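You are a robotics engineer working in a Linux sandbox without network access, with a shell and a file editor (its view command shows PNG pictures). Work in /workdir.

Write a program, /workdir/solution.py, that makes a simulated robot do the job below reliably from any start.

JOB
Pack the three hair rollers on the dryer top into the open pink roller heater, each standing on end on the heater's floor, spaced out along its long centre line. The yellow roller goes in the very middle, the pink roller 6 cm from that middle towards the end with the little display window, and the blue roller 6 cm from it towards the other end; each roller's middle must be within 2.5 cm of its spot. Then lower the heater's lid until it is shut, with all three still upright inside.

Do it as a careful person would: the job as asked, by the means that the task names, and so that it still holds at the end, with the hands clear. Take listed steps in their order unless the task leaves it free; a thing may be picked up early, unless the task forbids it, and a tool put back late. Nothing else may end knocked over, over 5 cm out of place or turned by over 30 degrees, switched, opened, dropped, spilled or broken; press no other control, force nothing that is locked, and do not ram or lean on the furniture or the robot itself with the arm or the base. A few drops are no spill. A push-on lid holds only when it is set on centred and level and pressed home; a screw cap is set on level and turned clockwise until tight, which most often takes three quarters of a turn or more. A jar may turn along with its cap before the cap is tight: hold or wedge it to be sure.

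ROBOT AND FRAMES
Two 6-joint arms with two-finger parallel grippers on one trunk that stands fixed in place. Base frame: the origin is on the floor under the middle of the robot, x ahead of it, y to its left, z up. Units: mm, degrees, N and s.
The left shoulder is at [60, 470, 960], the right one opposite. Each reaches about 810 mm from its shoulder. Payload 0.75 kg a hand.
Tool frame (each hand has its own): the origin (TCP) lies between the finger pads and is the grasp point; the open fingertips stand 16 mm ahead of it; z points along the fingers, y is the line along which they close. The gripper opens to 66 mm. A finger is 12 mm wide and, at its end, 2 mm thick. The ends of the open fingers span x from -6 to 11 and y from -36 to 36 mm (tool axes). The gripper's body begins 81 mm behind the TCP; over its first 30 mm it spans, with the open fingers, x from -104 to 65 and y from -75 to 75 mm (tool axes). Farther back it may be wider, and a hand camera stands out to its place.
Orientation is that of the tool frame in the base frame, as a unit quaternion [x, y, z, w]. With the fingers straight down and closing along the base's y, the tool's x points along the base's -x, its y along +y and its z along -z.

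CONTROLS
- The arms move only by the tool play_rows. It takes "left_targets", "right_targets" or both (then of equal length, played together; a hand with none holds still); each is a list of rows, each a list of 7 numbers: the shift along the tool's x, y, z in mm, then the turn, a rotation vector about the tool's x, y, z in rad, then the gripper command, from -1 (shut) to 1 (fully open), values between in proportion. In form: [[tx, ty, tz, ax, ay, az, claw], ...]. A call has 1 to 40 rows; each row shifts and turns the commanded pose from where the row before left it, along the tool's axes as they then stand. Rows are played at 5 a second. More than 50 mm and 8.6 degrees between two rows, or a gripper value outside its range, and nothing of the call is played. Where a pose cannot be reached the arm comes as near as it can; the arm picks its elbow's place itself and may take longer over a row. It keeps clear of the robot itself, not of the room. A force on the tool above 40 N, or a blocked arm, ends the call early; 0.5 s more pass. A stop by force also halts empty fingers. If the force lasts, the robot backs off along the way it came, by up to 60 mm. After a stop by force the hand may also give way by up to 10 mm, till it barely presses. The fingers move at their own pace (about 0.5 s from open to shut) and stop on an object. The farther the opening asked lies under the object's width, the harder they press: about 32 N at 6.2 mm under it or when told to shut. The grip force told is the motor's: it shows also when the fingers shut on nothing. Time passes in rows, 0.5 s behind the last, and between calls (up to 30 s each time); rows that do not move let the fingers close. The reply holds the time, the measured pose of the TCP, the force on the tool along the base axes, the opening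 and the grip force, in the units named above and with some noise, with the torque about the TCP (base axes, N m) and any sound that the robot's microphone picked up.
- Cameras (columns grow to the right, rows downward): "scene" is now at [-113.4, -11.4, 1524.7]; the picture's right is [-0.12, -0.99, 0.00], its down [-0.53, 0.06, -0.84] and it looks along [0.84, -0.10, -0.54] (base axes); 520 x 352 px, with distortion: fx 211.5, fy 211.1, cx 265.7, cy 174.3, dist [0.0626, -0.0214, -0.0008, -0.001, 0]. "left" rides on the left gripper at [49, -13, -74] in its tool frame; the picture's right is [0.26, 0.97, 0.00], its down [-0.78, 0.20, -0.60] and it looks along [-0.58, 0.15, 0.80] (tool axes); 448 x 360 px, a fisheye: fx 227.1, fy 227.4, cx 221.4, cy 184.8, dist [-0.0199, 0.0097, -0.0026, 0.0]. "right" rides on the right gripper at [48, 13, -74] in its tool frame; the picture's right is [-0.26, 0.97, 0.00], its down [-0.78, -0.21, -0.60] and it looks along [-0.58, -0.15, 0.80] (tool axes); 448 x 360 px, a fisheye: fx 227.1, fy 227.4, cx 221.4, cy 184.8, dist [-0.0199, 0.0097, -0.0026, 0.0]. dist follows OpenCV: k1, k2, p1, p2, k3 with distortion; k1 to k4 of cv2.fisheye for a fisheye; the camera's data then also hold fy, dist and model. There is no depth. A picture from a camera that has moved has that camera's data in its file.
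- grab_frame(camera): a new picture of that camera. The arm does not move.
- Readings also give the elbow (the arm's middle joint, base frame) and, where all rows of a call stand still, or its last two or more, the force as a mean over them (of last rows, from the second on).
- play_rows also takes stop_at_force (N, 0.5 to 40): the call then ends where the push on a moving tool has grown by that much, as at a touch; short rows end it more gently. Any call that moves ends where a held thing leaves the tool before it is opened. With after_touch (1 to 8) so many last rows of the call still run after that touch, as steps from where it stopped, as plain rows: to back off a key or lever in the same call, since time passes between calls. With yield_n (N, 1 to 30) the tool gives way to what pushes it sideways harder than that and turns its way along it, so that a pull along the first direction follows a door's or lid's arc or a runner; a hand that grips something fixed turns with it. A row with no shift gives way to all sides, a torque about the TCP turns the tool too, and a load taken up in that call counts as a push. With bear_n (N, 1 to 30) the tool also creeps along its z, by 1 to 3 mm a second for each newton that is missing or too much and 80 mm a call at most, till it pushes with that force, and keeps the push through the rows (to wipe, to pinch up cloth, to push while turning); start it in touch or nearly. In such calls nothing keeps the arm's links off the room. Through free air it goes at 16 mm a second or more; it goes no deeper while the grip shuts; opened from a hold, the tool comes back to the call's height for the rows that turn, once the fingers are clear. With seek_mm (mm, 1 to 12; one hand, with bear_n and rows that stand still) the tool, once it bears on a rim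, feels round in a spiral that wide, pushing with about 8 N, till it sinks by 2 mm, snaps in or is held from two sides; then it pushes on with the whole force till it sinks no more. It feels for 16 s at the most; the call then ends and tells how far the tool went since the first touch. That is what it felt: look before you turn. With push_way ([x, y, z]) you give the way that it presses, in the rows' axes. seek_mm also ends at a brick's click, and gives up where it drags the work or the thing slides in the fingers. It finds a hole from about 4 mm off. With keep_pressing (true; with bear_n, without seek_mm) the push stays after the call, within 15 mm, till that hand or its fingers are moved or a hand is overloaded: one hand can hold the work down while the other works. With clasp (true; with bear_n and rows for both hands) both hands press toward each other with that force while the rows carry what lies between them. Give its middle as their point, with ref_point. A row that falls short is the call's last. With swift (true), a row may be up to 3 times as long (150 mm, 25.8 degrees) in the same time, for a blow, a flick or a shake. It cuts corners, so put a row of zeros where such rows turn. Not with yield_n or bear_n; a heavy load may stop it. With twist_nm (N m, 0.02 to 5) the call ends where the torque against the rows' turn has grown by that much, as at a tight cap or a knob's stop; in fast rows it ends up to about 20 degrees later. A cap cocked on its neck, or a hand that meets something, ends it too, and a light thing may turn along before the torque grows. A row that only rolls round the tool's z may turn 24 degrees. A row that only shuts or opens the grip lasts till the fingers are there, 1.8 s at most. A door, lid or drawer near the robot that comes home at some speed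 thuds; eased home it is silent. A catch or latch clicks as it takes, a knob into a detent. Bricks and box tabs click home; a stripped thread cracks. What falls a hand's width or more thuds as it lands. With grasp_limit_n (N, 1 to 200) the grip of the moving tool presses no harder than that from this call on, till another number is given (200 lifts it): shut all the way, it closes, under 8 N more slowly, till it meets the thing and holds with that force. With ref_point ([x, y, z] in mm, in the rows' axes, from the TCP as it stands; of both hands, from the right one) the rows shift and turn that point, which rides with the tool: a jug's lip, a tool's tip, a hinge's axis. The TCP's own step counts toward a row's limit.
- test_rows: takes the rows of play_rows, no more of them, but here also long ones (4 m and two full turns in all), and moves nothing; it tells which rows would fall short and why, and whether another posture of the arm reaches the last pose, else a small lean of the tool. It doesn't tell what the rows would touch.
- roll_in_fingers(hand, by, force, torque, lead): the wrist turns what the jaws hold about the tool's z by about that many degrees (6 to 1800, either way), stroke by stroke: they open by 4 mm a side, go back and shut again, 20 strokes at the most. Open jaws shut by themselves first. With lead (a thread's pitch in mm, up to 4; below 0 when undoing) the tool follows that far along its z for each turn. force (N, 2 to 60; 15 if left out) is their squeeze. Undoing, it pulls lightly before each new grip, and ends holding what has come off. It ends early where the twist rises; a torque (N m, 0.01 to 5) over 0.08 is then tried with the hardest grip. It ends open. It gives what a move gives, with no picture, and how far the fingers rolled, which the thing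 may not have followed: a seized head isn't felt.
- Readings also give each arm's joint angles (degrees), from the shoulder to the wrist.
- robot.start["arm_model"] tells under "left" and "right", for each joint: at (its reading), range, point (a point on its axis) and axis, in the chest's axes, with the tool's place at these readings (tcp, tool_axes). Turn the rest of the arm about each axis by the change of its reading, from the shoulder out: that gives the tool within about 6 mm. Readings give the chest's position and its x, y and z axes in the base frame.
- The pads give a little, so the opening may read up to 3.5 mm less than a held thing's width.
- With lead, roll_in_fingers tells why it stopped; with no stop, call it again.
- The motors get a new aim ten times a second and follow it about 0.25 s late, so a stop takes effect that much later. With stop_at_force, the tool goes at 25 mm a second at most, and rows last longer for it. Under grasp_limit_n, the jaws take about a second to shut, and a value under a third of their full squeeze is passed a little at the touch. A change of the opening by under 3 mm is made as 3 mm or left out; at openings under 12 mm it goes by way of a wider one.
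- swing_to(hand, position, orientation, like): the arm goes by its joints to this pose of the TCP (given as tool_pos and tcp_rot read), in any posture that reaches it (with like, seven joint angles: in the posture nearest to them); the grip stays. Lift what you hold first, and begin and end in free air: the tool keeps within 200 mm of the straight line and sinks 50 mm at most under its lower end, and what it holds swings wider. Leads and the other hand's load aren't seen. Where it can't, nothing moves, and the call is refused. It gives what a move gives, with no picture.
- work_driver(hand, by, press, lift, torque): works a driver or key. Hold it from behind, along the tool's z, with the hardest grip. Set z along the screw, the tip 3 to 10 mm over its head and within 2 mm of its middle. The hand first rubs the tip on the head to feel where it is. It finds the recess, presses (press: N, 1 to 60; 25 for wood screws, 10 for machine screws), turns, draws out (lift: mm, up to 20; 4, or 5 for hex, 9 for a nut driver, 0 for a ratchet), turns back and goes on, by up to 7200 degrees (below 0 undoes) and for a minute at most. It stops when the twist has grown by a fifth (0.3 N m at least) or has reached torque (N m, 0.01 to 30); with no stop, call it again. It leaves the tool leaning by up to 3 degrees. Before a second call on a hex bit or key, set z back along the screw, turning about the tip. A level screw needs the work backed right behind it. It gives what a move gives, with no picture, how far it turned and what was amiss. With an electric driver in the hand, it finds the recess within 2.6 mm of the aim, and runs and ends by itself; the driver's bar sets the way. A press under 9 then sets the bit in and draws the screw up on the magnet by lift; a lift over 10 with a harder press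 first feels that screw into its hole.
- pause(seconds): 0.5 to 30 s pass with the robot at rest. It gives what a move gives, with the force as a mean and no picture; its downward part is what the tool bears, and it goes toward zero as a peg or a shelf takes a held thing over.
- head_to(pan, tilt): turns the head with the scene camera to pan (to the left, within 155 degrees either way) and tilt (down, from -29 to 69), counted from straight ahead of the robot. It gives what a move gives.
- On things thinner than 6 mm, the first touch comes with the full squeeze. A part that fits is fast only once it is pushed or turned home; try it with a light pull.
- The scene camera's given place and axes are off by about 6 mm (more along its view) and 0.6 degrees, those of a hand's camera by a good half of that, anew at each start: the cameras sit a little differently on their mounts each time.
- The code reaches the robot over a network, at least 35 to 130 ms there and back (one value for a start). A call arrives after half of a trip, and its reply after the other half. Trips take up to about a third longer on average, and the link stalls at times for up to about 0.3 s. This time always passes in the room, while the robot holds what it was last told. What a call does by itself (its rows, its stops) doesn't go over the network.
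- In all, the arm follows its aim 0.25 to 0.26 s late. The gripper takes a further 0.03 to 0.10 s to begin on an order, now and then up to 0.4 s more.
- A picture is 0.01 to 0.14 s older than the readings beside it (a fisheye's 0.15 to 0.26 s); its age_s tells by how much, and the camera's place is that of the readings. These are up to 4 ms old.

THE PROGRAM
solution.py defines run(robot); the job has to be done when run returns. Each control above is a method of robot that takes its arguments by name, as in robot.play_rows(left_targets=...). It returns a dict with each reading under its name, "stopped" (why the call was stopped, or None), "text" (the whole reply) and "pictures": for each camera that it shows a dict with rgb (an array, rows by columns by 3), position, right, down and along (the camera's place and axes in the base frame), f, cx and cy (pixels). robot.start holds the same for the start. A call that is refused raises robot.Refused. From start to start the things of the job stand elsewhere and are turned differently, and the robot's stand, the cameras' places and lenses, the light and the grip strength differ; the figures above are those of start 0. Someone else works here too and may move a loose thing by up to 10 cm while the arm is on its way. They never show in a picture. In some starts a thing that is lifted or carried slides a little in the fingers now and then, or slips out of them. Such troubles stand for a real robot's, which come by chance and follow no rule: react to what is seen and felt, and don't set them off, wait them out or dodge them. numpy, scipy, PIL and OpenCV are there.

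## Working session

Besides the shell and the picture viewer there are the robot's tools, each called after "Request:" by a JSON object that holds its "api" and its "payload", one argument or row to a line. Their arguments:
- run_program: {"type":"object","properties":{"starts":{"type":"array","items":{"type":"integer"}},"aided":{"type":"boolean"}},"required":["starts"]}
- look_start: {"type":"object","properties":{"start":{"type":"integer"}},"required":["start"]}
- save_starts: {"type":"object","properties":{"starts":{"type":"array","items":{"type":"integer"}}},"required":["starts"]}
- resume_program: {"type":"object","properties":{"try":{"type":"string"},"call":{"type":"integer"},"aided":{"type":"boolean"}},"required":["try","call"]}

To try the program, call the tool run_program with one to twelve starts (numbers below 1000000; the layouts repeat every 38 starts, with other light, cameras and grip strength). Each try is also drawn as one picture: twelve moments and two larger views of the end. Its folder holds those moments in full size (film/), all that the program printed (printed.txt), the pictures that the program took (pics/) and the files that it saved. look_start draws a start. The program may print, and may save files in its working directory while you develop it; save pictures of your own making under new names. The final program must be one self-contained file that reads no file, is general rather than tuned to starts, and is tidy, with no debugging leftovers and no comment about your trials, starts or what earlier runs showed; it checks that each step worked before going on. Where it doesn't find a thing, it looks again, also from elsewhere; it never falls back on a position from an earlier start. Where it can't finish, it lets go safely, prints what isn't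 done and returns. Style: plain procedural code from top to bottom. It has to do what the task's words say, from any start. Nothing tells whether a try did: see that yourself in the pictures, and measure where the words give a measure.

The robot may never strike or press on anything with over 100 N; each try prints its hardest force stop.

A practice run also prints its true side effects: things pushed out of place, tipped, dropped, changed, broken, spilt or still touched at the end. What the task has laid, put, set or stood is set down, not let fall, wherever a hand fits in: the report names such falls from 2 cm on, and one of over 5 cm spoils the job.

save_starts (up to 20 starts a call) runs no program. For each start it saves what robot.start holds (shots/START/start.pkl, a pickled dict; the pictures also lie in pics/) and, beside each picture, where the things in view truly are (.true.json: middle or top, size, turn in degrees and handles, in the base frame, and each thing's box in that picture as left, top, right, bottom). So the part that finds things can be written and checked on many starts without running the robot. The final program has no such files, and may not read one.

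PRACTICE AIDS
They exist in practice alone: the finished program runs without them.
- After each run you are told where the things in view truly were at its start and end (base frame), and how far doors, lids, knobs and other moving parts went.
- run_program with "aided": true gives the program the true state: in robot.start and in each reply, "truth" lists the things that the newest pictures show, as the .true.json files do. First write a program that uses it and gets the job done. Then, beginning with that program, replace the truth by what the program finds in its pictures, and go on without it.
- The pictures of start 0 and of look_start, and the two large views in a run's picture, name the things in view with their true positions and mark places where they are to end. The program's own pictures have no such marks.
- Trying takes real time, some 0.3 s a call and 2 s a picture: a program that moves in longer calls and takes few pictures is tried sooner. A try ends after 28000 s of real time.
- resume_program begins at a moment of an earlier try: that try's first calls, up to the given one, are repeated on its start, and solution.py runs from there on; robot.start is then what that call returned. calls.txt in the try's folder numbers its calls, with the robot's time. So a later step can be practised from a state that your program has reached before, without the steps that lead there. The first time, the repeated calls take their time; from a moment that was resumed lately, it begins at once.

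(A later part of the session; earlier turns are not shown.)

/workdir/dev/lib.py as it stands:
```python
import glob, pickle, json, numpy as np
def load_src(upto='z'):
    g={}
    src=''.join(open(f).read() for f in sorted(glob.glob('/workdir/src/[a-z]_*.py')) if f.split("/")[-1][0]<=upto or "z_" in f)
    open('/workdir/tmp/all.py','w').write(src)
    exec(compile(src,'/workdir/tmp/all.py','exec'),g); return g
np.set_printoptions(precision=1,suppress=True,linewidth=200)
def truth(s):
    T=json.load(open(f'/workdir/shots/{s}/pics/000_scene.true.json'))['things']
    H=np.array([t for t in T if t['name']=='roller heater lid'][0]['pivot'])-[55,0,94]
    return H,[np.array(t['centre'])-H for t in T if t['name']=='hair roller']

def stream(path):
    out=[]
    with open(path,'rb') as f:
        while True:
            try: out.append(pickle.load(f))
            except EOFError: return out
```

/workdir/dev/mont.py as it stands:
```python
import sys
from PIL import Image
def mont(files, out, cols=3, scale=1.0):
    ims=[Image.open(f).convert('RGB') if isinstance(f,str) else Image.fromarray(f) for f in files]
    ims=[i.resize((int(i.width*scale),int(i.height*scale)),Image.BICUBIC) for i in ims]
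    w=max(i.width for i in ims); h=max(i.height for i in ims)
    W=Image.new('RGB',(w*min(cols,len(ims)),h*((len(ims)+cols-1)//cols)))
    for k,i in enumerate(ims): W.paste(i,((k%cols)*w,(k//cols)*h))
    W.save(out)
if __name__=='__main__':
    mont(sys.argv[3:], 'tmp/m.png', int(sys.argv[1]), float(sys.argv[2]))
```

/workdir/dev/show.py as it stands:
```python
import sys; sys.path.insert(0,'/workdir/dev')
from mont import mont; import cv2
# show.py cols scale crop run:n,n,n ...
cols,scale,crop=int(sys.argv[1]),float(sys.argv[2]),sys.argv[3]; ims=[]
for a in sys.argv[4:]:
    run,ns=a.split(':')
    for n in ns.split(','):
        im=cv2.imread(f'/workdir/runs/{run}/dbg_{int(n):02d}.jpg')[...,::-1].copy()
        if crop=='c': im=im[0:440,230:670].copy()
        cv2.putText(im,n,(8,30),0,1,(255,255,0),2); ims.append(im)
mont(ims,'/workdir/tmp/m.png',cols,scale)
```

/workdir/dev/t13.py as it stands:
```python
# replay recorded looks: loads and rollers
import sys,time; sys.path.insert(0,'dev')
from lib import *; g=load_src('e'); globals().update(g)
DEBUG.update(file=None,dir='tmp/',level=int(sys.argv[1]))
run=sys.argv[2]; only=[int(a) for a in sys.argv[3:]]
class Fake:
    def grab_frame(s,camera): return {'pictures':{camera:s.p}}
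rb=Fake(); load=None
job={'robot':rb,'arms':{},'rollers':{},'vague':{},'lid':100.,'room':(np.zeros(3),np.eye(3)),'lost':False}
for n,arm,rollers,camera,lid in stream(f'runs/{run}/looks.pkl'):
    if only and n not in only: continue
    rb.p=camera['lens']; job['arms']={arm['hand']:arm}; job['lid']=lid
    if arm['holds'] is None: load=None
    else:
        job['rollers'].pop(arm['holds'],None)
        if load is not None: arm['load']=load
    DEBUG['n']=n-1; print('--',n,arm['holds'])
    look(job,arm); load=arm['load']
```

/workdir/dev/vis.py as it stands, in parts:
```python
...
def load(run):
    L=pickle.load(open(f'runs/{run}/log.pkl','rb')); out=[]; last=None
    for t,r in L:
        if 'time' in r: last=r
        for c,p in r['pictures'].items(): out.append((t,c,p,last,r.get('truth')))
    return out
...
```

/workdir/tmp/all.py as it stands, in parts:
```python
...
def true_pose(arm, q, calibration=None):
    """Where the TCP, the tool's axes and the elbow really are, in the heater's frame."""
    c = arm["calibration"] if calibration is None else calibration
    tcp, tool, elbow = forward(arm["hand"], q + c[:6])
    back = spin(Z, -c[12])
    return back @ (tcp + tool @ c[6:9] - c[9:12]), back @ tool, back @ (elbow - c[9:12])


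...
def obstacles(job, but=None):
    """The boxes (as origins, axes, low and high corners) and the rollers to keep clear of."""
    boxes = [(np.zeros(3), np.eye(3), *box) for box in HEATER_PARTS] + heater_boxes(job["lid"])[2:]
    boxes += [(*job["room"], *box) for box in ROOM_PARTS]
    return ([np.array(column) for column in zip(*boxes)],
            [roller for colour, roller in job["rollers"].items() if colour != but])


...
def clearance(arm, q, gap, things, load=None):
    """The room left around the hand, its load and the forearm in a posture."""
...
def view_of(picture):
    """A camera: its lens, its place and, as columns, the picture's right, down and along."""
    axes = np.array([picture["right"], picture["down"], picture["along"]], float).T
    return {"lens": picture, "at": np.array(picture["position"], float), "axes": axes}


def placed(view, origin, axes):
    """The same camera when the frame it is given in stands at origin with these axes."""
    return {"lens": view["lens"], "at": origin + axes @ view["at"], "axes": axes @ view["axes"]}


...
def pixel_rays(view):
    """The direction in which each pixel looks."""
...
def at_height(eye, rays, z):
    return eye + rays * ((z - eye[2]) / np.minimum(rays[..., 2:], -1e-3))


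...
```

```bash
cd /workdir && export OMP_NUM_THREADS=1 && python3 dev/show.py 3 0.7 - 013_start9:20,22,23,24,26,27; python3 dev/t13.py 2 013_start9 20 22 23 24 26 27| grep -E "^--|saw yel|try.* 0 \[0. 0. 1" | cut -c1-150; tail -12 runs/013_start7/log.txt | cut -c1-200;  grep -m1 -B8 "NO ROUTE" runs/013_start9/log.txt | cut -c1-200
```

```text
-- 20 None
   try 2378 0 [0. 0. 1.] [160.2 -83.6  27.9] [ 0. -0.  1.] 0.67 0.25 14.9 True
   try 196 0 [0. 0. 1.] [  94.7 -203.    23.7] [0. 0. 1.] 15.53 0.28 3.8 True
-- 22 None
   try 2352 0 [0. 0. 1.] [159.7 -84.8  29.6] [-0. -0.  1.] 0.73 0.28 51.6 True
  saw yellow [159.7 -84.8  29.6]  +-108.6 
-- 23 None
   try 2053 0 [0. 0. 1.] [166.3 -64.9  28.5] [-0. -0.  1.] 0.30 0.34 3.1 True
  saw yellow [166.3 -64.9  28.5]  +-11.5 
-- 24 None
   try 2569 0 [0. 0. 1.] [ 148.2 -117.8   31.1] [-0. -0.  1.] 0.51 0.28 36.8 True
  saw yellow [ 148.2 -117.8   31.1]  +-77.6 (kept)
-- 26 None
   try 2676 0 [0. 0. 1.] [169.1 -56.6  27.6] [-0.  0.  1.] 0.53 0.50 2.9 True
  saw yellow [169.1 -56.6  27.6]  +-9.1 
-- 27 None
   try 5974 0 [0. 0. 1.] [164.8 -65.4  27.4] [0. 0. 1.] 0.73 0.50 1.5 True
  saw yellow [164.8 -65.4  27.4]  +-5.2 
  move right 26 t 425.5 at [-40.9 -31.4 118. ] err [1.9 1.9 9.5] dq [0.0, -0.38, -0.55, 0.01, -0.52, 0.1] gap 0.0 F [8.8, 10.8, 12.8]
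  pressed, short by 3.5
  move right 8 t 428.1 at [-43.8 -34.  168.2] err [-1.  -0.7 -1.2] dq [0.1, -0.25, 0.58, -0.28, -0.29, 0.1] gap 0.0 F [-0.7, -1.0, -9.5]
  gap 50 -> 49.9 0.1
  travel 1 vias, enough 22
  move right 22 t 435.1 at [ -30.8 -159.4  116. ] err [-1.   1.3  0.3] dq [0.19, -0.1, -0.02, -0.11, -0.16, -0.03] gap 49.9 F [3.4, 2.3, 5.2]
  lid scan 0:-0.05 2:0.06 4:0.07 6:0.03 8:-0.01 10:0.00 12:-0.01 15:-0.00 20:-0.42 40:-0.20 70:-0.53 100:-0.43
  look right  97/138 shift [-3.6  0.3 -2.3] cal [ -0.7  -0.1   0.1   2.2   3.8   3.   -1.5  -0.2   1.1 481.9  42.7 911.7  -0.6]
  lid scan 0:1.22 2:1.24 4:1.14 6:0.97 8:0.97 10:0.97 12:0.89 15:0.61 20:0.66 40:0.65 70:0.34 100:0.57
  LID 1
  (dbg 34)
  NO ROUTE 33.12067849085487
  look left  132/133 shift [-0.5  0.4  0.6] cal [  0.4  -0.3  -0.1  -3.   -1.1  -1.1  -2.3   1.3   2.1 488.3  32.  918.4  -0.5]
  saw blue [ -0.7 -54.9  46.6]  +-12.0 
  saw pink [ 2.5 49.4 47.8]  +-8.2 
  saw yellow [-0.1 -5.  47.7]  +-9.1 
  (dbg 39)
  gap 36 -> 35.7 0.1
  travel 0 vias, enough 40
  move left 18 t 575.8 at [-185.9  427.5  235.8] err [ 0.2 -2.2 -2.6] dq [-0.6, -0.1, 0.6, 0.1, -0.5, -0.5] gap 65.8 F [11.2, -1.2, 7.7]
  NO ROUTE 31.300586874458617
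```

View /workdir/tmp/m.png

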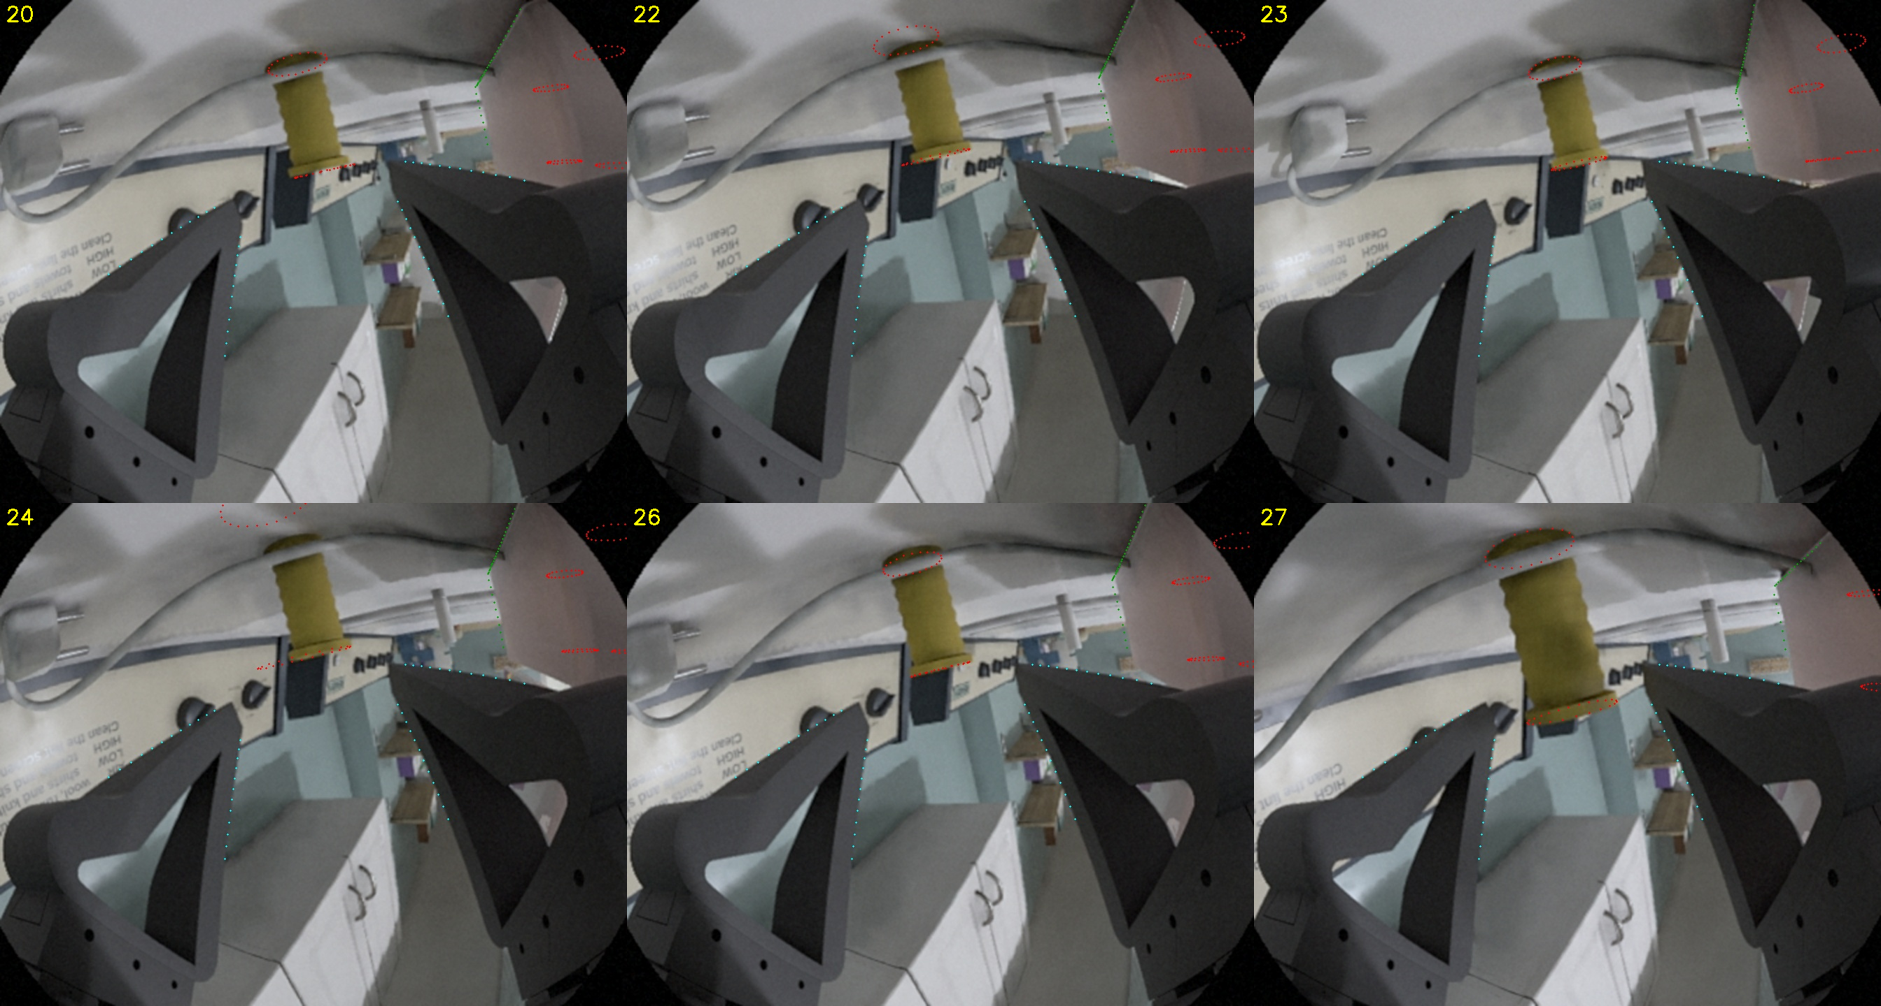

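```bash
cd /workdir && export OMP_NUM_THREADS=1 && python3 - <<'E'
import sys,glob,json; sys.path.insert(0,'/workdir/dev')
from lib import *; g=load_src('g'); globals().update(g)
L={l[0]:l for l in stream('runs/012_start7/looks.pkl')}
_,arm,rollers,camera,lid=L[23]
v=placed(camera,*true_pose(arm,arm['q'])[:2]); R=pixel_rays(v)
for x,y in ((1375,1228),(1400,1222)):
    print(at_height(v['at'],R[int((y-1006)/1.4),int((x-1254)/1.4)],-915))
L={l[0]:l for l in stream('runs/013_start7/looks.pkl')}
_,arm,rollers,camera,lid=L[34]
job={'arms':{},'rollers':dict(rollers),'vague':{},'lid':1.,'room':(np.zeros(3),np.eye(3)),'lost':False}
th=obstacles(job); print(arm['q'],arm['home'])
for s in np.linspace(0,1,11):
    q=arm['q']+s*(arm['home']-arm['q'])
    print(s.round(1),true_pose(arm,q)[0],np.array([clearance(arm,q,50,([c[k:k+1] for c in th[0]],[])) for k in range(len(th[0][0]))]).round(0))
E
```

```text
[ -794.5 -2028.8  -915. ]
[ -600.1 -2029.   -915. ]
[ 22.4  35.2  92.4 101.1  69.  -28.5] [ -0.1  -7.9  79.6  -0.1 108.9  -0.2]
0.0 [ -30.8 -159.4  116. ] [ 48.  96.  43. 238.  84.  64.  44. 114.  38. 255.  57. 282. 341. 163.]
0.1 [ -50.2 -177.2  139. ] [ 71. 124.  67. 259. 113.  92.  65. 135.  67. 259.  42. 259. 369. 184.]
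0.2 [ -68.7 -199.7  155.1] [100. 155.  97. 286. 141. 120.  94. 161.  93. 268.  29. 236. 401. 211.]
0.3 [ -85.3 -226.8  166. ] [135. 188. 132. 316. 171. 150. 128. 194. 117. 279.  14. 216. 434. 240.]
0.4 [ -99.5 -258.3  173.4] [173. 223. 170. 346. 204. 183. 166. 224. 140. 289.   0. 185. 467. 271.]
0.5 [-111.5 -294.2  179.4] [208. 259. 206. 381. 242. 222. 200. 258. 148. 301. -14. 160. 502. 303.]
0.6 [-122.2 -333.8  186.2] [244. 293. 241. 419. 280. 255. 236. 295. 155. 314. -11. 143. 540. 339.]
0.7 [-133.2 -376.6  195.4] [284. 331. 282. 461. 316. 292. 277. 337. 167. 330.   8. 135. 582. 379.]
0.8 [-146.1 -421.2  208.2] [329. 373. 327. 508. 358. 335. 323. 383. 182. 350.  -1. 140. 628. 418.]
0.9 [-162.9 -466.3  225.1] [378. 419. 376. 556. 405. 383. 372. 432. 203. 374.   4. 153. 671. 461.]
1.0 [-185.4 -509.8  246.1] [428. 463. 425. 593. 456. 434. 420. 475. 229. 402.  32. 155. 708. 511.]
```

```bash
cd /workdir && python3 - <<'E'
import sys; sys.path.insert(0,'dev')
from mont import mont; import cv2
mont([cv2.imread(f'shots/{s}/pics/000_scene.png')[...,::-1].copy() for s in (0,9,20,14)],'tmp/m.png',2,1.3)
E
```

```text
(no output)
```

View /workdir/tmp/m.png

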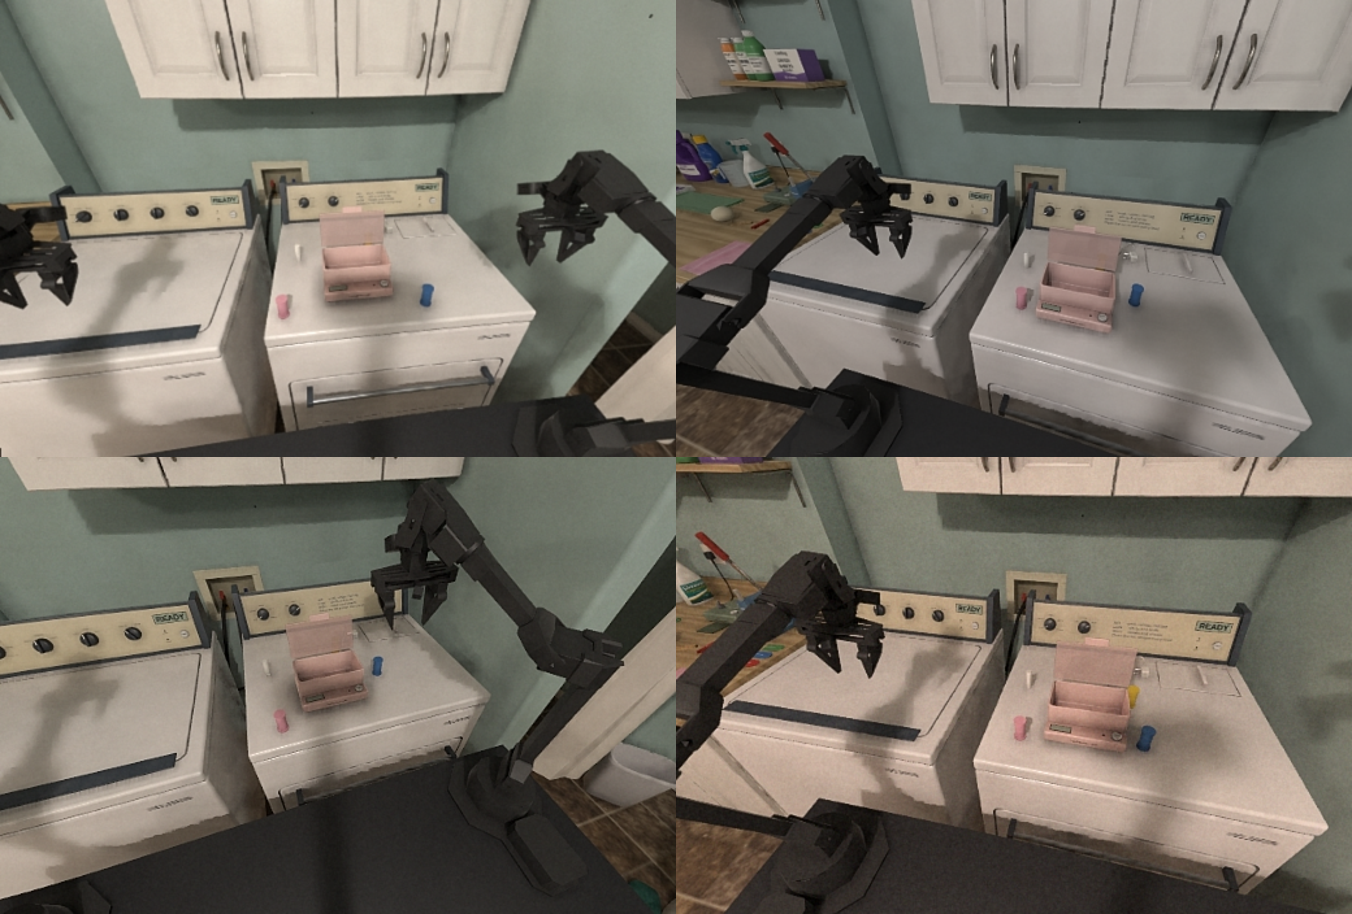

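```bash
cd /workdir && export OMP_NUM_THREADS=1 && python3 - <<'E'
import sys,glob,json; sys.path.insert(0,'/workdir/dev')
from lib import *; g=load_src('g'); globals().update(g)
def ray(s,x,y):
    d=pickle.load(open(f'shots/{s}/start.pkl','rb')); v=view_of(d['pictures']['scene']); H,_=truth(s)
    return v['at']-H,pixel_rays(v)[int(y/1.3),int(x/1.3)]
def meet(a,b):
    t=np.linalg.solve(np.c_[a[1][:2],-b[1][:2]],(b[0]-a[0])[:2]); return a[0]+t[0]*a[1],b[0]+t[1]*b[1]
c0=ray(0,455,115); c9=ray(9,1270-676,128); c20=ray(20,445,540-457); c14=ray(14,1300-676,535-457)
print(meet(c0,c9),meet(c9,c20),meet(c14,c20))
for n,r in (('c0',c0),('c9',c9),('c14',c14)):
    print(n,[ (r[0]+r[1]*(x-r[0][0])/r[1][0]).round(0) for x in (450,500,550)])
j0=ray(0,620,300); j20=ray(20,660,560-457); j20b=ray(20,520,760-457)
print(meet(j0,j20),meet(j0,j20b))
for r in (j0,ray(0,560,380),j20,j20b): print([ (r[0]+r[1]*(y-r[0][1])/r[1][1]).round(0) for y in (-500,-550,-600,-650)])
E
```

```text
(array([ 766.5, -631.8,  331. ]), array([ 766.5, -631.8,  373.5])) (array([-108. , -238. ,  525.4]), array([-108. , -238. ,  431.6])) (array([-199.5, -170.9,  515. ]), array([-199.5, -170.9,  460.7]))
c0 [array([ 450., -469.,  393.]), array([ 500., -495.,  383.]), array([ 550., -520.,  374.])]
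c9 [array([ 450., -489.,  429.]), array([ 500., -512.,  420.]), array([ 550., -534.,  411.])]
c14 [array([ 450., -491.,  381.]), array([ 500., -515.,  371.]), array([ 550., -540.,  361.])]
(array([-369.2, -403.3,  245.9]), array([-369.2, -403.3,  454.6])) (array([-473.4, -219.3,  379.3]), array([-473.4, -219.3,  187.7]))
[array([-314., -500.,  176.]), array([-286., -550.,  140.]), array([-258., -600.,  103.]), array([-229., -650.,   67.])]
[array([-314., -500., -121.]), array([-286., -550., -182.]), array([-257., -600., -243.]), array([-229., -650., -304.])]
[array([-325., -500.,  430.]), array([-302., -550.,  417.]), array([-279., -600.,  404.]), array([-257., -650.,  391.])]
[array([-361., -500., -134.]), array([-341., -550., -192.]), array([-321., -600., -249.]), array([-302., -650., -306.])]
```

```bash
cd /workdir && python3 - <<'E'
import sys; sys.path.insert(0,'dev')
from mont import mont; import cv2
mont([cv2.imread(f'shots/{s}/pics/000_right.png')[...,::-1].copy() for s in (9,14,20)],'tmp/m.png',3,1.3)
E
```

```text
(no output)
```

View /workdir/tmp/m.png

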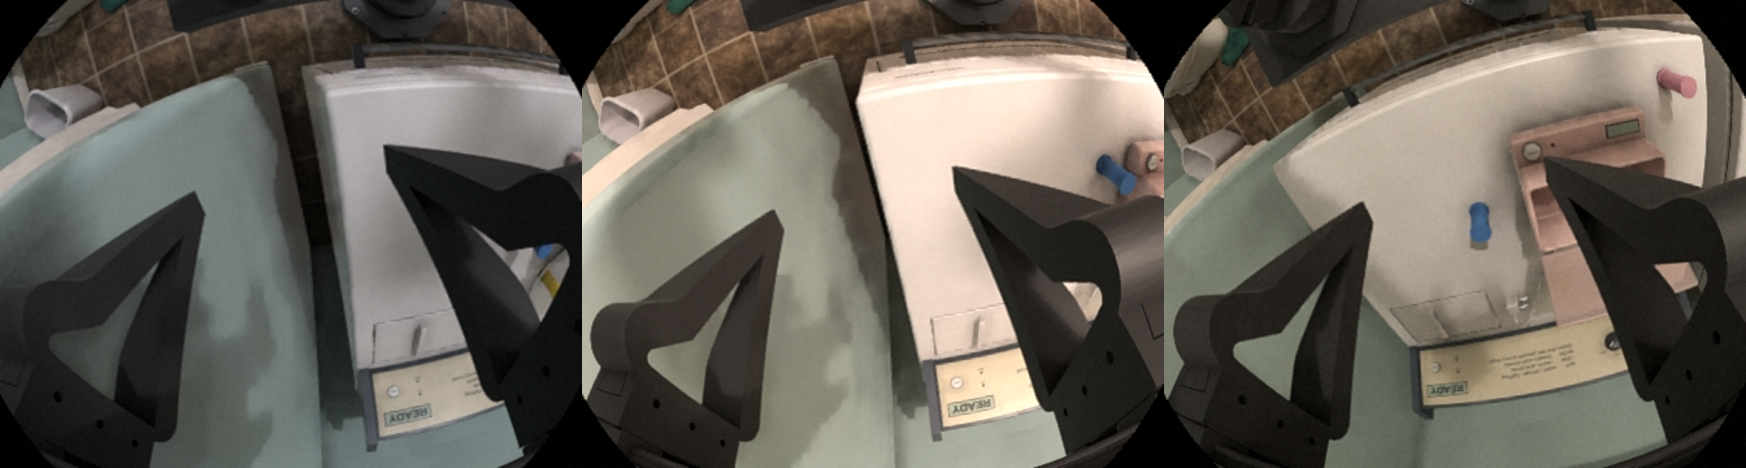

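```bash
cd /workdir && wc -l src/* && cat src/a_const.py src/b_geom.py
```

```text
   75 src/a_const.py
  155 src/b_geom.py
  300 src/c_vision.py
  206 src/d_look.py
  171 src/e_move.py
  185 src/f_plan.py
  301 src/g_steps.py
   23 src/y_run.py
   38 src/z_debug.py
 1454 total
"""Packs the three hair rollers into the roller heater and shuts its lid.

Places are in the heater's frame, in mm and degrees: the origin lies on the dryer top under the
middle of the tub, x points to the hinge, y to the end with the display and z up. Each arm finds
its own relation to that frame by fitting the heater's outline in the pictures of its hand camera.
"""
from functools import lru_cache
from itertools import product

import cv2
import numpy as np
from scipy.ndimage import map_coordinates
from scipy.optimize import least_squares

X, Y, Z = np.eye(3)

# The arms. Joints: waist, shoulder, elbow, forearm roll, wrist pitch, wrist roll.
SHOULDERS = {"left": np.array([60.0, 470.0, 960.0]), "right": np.array([60.0, -470.0, 960.0])}
UPPER_ARM, FOREARM, WRIST_TO_TCP, ELBOW_OFFSET, LINK_RADIUS = 305.94, 300.0, 200.0, 11.31, 42.0
JOINT_LOW = np.array([-100.0, -60.0, 16.0, -168.0, 18.0, -170.0])
JOINT_HIGH = np.array([100.0, 79.0, 150.0, 168.0, 122.0, 170.0])
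STRETCHED_ELBOW = 36.0
# How far a joint's command leads its reading: six sags, then six frictions. Their doubt and their
# drift go on with six numbers for the shift and turn of the commanded pose itself.
LEAD = np.array([0, -1.4, -0.3, 0, -0.06, 0, 0.12, 1.1, 0.31, 0.11, 0.15, 0.12])
LEAD_DOUBT = np.array([0.05, 0.1, 0.15, 0.1, 0.1, 0.05, 0.03, 0.15, 0.08, 0.03, 0.04, 0.03, 1, 1, 1, 0.15, 0.15, 0.15])
LEAD_DRIFT = np.array([9, 36, 18, 18, 18, 18, 0, 39, 12, 0, 0, 0, 115, 115, 115, 12, 12, 12]) / 1000
# An arm's calibration: joint offsets, the hand's offset, the heater's place and its yaw.
CALIBRATION_DOUBT = np.array([1, 1, 1, 3, 3, 3, 2.5, 2.5, 2.5, 12, 12, 6, 2.5])
CALIBRATION_DRIFT = np.array([0.1, 0.15, 0.15, 0.4, 0.4, 0.4, 0.3, 0.3, 0.3, 0.5, 0.5, 0.5, 0.05])
CALIBRATION_JOLT = np.array([0, 0, 0, 0, 0, 0, 0, 0, 0, 12, 12, 0, 4])
# Sections of a finger: z, lowest x, highest x and thickness, in the tool's axes.
FINGER = np.array([[16, -4, 9, 2.5], [-26, -17, 20, 20.5], [-42, -25, 25, 26], [-50, -28, 27, 27],
                   [-58, -23, 23, 28], [-76, -22, 22, 28]])
HAND_BLOCKS = [((-24, -75, -105), (24, 75, -78)), ((24, -26, -90), (65, 26, -66)),
               ((-104, -21, -135), (-24, 21, -90))]

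# The heater. The lid's parts are in its own axes: out from the hinge, along the hinge, upward.
DRYER_HEIGHT = 915.0
TUB = ((-55.3, -100, 5.6), (55.3, 100, 89))
LEDGE = ((-95.3, -100, 4), (-50, 100, 36.6))
LID_PLATE = ((0.4, -99.7, -1.7), (110, 99.7, 2.8))
LID_TAB = ((105, -29.1, -3.2), (126.2, 29.1, 3.8))
HINGE = np.array([55.0, 0.0, 94.0])
DISPLAY, DISPLAY_HALF = np.array([-76.4, 60.0, 37.3]), (8.9, 25.9)
BUTTON, BUTTON_RADIUS = np.array([-76.0, -75.0, 37.8]), 13.2
TUB_FLOOR, LID_OPEN = 16.0, 100
# Boxes that the arms keep out of: the tub's four walls, its floor and the ledge with its button;
HEATER_PARTS = np.array([
    [(-55, -96, 0), (-50, 96, 89)], [(50, -96, 0), (55, 96, 89)],
    [(-51, -100, 0), (51, -95, 89)], [(-51, 95, 0), (51, 100, 89)],
    [(-55, -100, 0), (55, 100, TUB_FLOOR)], [(-96, -100, 0), (-50, 100, 44)]], float)
# the dryer, its panel, the side wall, the cabinets, the lip balm and the cord.
ROOM_PARTS = np.array([
    [(-220, -900, -500), (900, 900, 0)], [(330, -900, 0), (900, 900, 900)],
    [(-40, -900, 0), (900, -470, 900)], [(50, -900, 470), (900, 900, 900)],
    [(100, 170, 0), (120, 190, 68)], [(215, -200, 0), (300, -60, 30)]], float)
WORKSPACE = ((-220, -470, 0), (340, 400, 90))
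# Where a standing roller's foot may not show: in the tub's dark depth and behind the cord.
SHADES = [((-50, -95, 0), (50, 95, 55)), ((55, -200, 0), (300, 30, 14))]

# The rollers. A tint is (red - green, blue - green) over the brightest channel; each roller's has
# a spread, and weights that give 1 on the roller and about 0 on the dryer and the heater.
ROLLER_RADIUS, ROLLER_LENGTH = 15.7, 60.0
SPOTS = {"pink": np.array([0.0, 60.0]), "blue": np.array([0.0, -60.0]), "yellow": np.zeros(2)}
TINTS = {"pink": ((0.28, 0.08), 0.14, (2.2, 5.6)), "blue": ((-0.24, 0.34), 0.2, (-1.3, 2.0)),
         "yellow": ((0.12, -0.56), 0.25, (-0.3, -1.85))}
# A roller is held with this point of the pads on its axis, a little under its top. Only a hand that
# leans little fits into the tub; one that leans more grips deeper, and is followed by a regrasp.
GRIP_POINT, GRIP_FORCE = np.array([2.5, 0.0, 4.0]), 20.0
GRIP_DEPTHS = {lean: 7.0 if lean <= 40 else 11.0 for lean in range(20, 76, 5)}
TUB_LEANS = range(20, 41, 5)
PICK_GAP, NARROW_GAP, RELEASE_GAP, AMPLE_ROOM = 50, 41, 39, 7.5
# The lid is led by fingers astride its side edge, this far out from the hinge and in from the edge.
FINGERTIP, LID_HOLD, LID_INSET, LID_GAP = np.array([2.5, 0.0, 16.0]), 90.0, 14.0, 13


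# ---------------------------------------------------------------- geometry and kinematics

def unit(v):
    return v / (np.linalg.norm(v, axis=-1, keepdims=True) + 1e-12)


def spin(axis, angle):
    return cv2.Rodrigues(np.radians(angle) * np.asarray(axis, float))[0]


def rotation_vector(rotation):
    return cv2.Rodrigues(np.ascontiguousarray(rotation))[0].ravel()


def angle_between(a, b):
    return np.degrees(np.arctan2(np.linalg.norm(np.cross(a, b)), a @ b))


def swing(a, b):
    """The smallest rotation that takes direction a to direction b."""
    return spin(unit(np.cross(a, b)), angle_between(a, b))


def aim(heading, lean):
    """Tool axes with the fingers leaning from straight down towards a heading."""
    return spin(Z, heading) @ spin(Y, 180 - lean)


def forward(hand, q):
    """The TCP, the tool's axes and the elbow in the base frame."""
    upper = spin(Z, q[0]) @ spin(Y, q[1])
    fore = upper @ spin(Y, q[2])
    tool = fore @ spin(Z, q[3]) @ spin(Y, q[4]) @ spin(Z, q[5])
    elbow = SHOULDERS[hand] + UPPER_ARM * upper[:, 2]
    return elbow + FOREARM * fore[:, 2] + WRIST_TO_TCP * tool[:, 2], tool, elbow


def jacobian(hand, q):
    """How the tool shifts and turns with each joint."""
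    tcp, tool, _ = forward(hand, q)
    poses = [forward(hand, q + step)[:2] for step in 0.01 * np.eye(6)]
    return np.array([np.r_[at - tcp, np.degrees(rotation_vector(axes @ tool.T))] for at, axes in poses]).T / 0.01


def inverse(hand, tcp, tool):
    wrist = tcp - WRIST_TO_TCP * tool[:, 2] - SHOULDERS[hand]
    cosine = (wrist @ wrist - UPPER_ARM ** 2 - FOREARM ** 2) / (2 * UPPER_ARM * FOREARM)
    bend = np.arccos(np.clip(cosine, -1, 1))
    lift = (np.arctan2(np.hypot(wrist[0], wrist[1]), wrist[2])
            - np.arctan2(FOREARM * np.sin(bend), UPPER_ARM + FOREARM * np.cos(bend)))
    q = np.degrees([np.arctan2(wrist[1], wrist[0]), lift, bend])
    m = (spin(Z, q[0]) @ spin(Y, q[1] + q[2])).T @ tool
    return np.r_[q, np.degrees([np.arctan2(m[1, 2], m[0, 2]), np.arccos(np.clip(m[2, 2], -1, 1)),
                                np.arctan2(m[2, 1], -m[2, 0])])]


def true_pose(arm, q, calibration=None):
    """Where the TCP, the tool's axes and the elbow really are, in the heater's frame."""
    c = arm["calibration"] if calibration is None else calibration
    tcp, tool, elbow = forward(arm["hand"], q + c[:6])
    back = spin(Z, -c[12])
    return back @ (tcp + tool @ c[6:9] - c[9:12]), back @ tool, back @ (elbow - c[9:12])


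def joints_for(arm, tcp, tool, give=0):
    """Joint readings that put the tool at a pose, or None. It may tilt by `give` to reach it."""
    c = arm["calibration"]
    turn = spin(Z, c[12])
    tcp, tool = turn @ tcp + c[9:12], turn @ tool
    outward = unit(np.cross(tool[:, 2], tcp - SHOULDERS[arm["hand"]]))
    for tilt in range(give + 1):
        tilted = spin(outward, tilt) @ tool
        q = inverse(arm["hand"], tcp - tilted @ c[6:9], tilted) - c[:6]
        if np.all(q >= JOINT_LOW) and np.all(q <= JOINT_HIGH):
            return q
    return None


def lid_axes(angle):
    return spin(Y, angle) * [-1, 1, 1]


def heater_boxes(lid):
    """Origin, axes and corners of the tub, the ledge, the lid's plate and its tab."""
    frames = [(np.zeros(3), np.eye(3))] * 2 + [(HINGE, lid_axes(lid))] * 2
    return [(*frame, *np.array(box, float)) for frame, box in zip(frames, (TUB, LEDGE, LID_PLATE, LID_TAB))]


def roller_rims(centre, axis, count=36):
    angles = np.linspace(0, 2 * np.pi, count, endpoint=False)
    ring = ROLLER_RADIUS * np.c_[np.cos(angles), np.sin(angles), np.zeros(count)]
    rims = np.r_[ring + Z * ROLLER_LENGTH / 2, ring - Z * ROLLER_LENGTH / 2]
    return centre + rims @ swing(Z, axis).T


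def rectangle(x0, x1, y0, y1, z, pitch):
    xs, ys = (np.linspace(a, b, int((b - a) / pitch) + 2) for a, b in ((x0, x1), (y0, y1)))
    return [(x, y, z) for x in xs for y in (y0, y1)] + [(x, y, z) for x in (x0, x1) for y in ys[1:-1]]


@lru_cache(maxsize=None)
def finger_points(gap):
    """Points on the finger on the tool's +y side."""
    points = []
    for z in np.r_[16:-40:-4, -40:-77:-9]:
        x0, x1, thickness = (np.interp(-z, -FINGER[:, 0], FINGER[:, k]) for k in (1, 2, 3))
        points += rectangle(x0, x1, gap / 2, gap / 2 + thickness, z, 9)
    return np.array(points)


@lru_cache(maxsize=None)
def hand_points(gap):
    blocks = [point for low, high in HAND_BLOCKS for z in np.linspace(low[2], high[2], 3)
              for point in rectangle(low[0], high[0], low[1], high[1], z, 11)]
    return np.r_[finger_points(gap), finger_points(gap) * [1, -1, 1], blocks]


def box_distance(points, low, high):
    outside = np.moveaxis(np.maximum(low - points, points - high), -1, 0).copy()
    return np.sqrt((np.maximum(outside, 0) ** 2).sum(0)) + np.minimum(outside.max(0), 0)


def obstacles(job, but=None):
    """The boxes (as origins, axes, low and high corners) and the rollers to keep clear of."""
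    boxes = [(np.zeros(3), np.eye(3), *box) for box in HEATER_PARTS] + heater_boxes(job["lid"])[2:]
    boxes += [(*job["room"], *box) for box in ROOM_PARTS]
    return ([np.array(column) for column in zip(*boxes)],
            [roller for colour, roller in job["rollers"].items() if colour != but])


def obstacle_distance(points, things):
    """How far each point is from the nearest of these things."""
    (origins, axes, lows, highs), rollers = things
    distances = list(box_distance((points - origins[:, None]) @ axes, lows[:, None], highs[:, None]))
    half = np.array([ROLLER_RADIUS, ROLLER_LENGTH / 2])
    for centre, axis in rollers:
        along = (points - centre) @ axis
        across = np.linalg.norm(points - centre - along[:, None] * axis, axis=1)
        distances.append(box_distance(np.c_[across, along], -half, half))
    return np.min(distances, axis=0)


def clearance(arm, q, gap, things, load=None):
    """The room left around the hand, its load and the forearm in a posture."""
    tcp, tool, elbow = true_pose(arm, q)
    points = hand_points(round(gap))
    if load is not None:
        points = np.r_[points, roller_rims(*load, 12)]
    wrist = tcp - WRIST_TO_TCP * tool[:, 2]
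    links = np.r_[np.linspace(tcp - 130 * tool[:, 2], wrist, 4), np.linspace(wrist, elbow, 12)]
    distances = obstacle_distance(np.r_[links, tcp + points @ tool.T], things)
    distances[:len(links)] -= LINK_RADIUS
    return distances.min()
```

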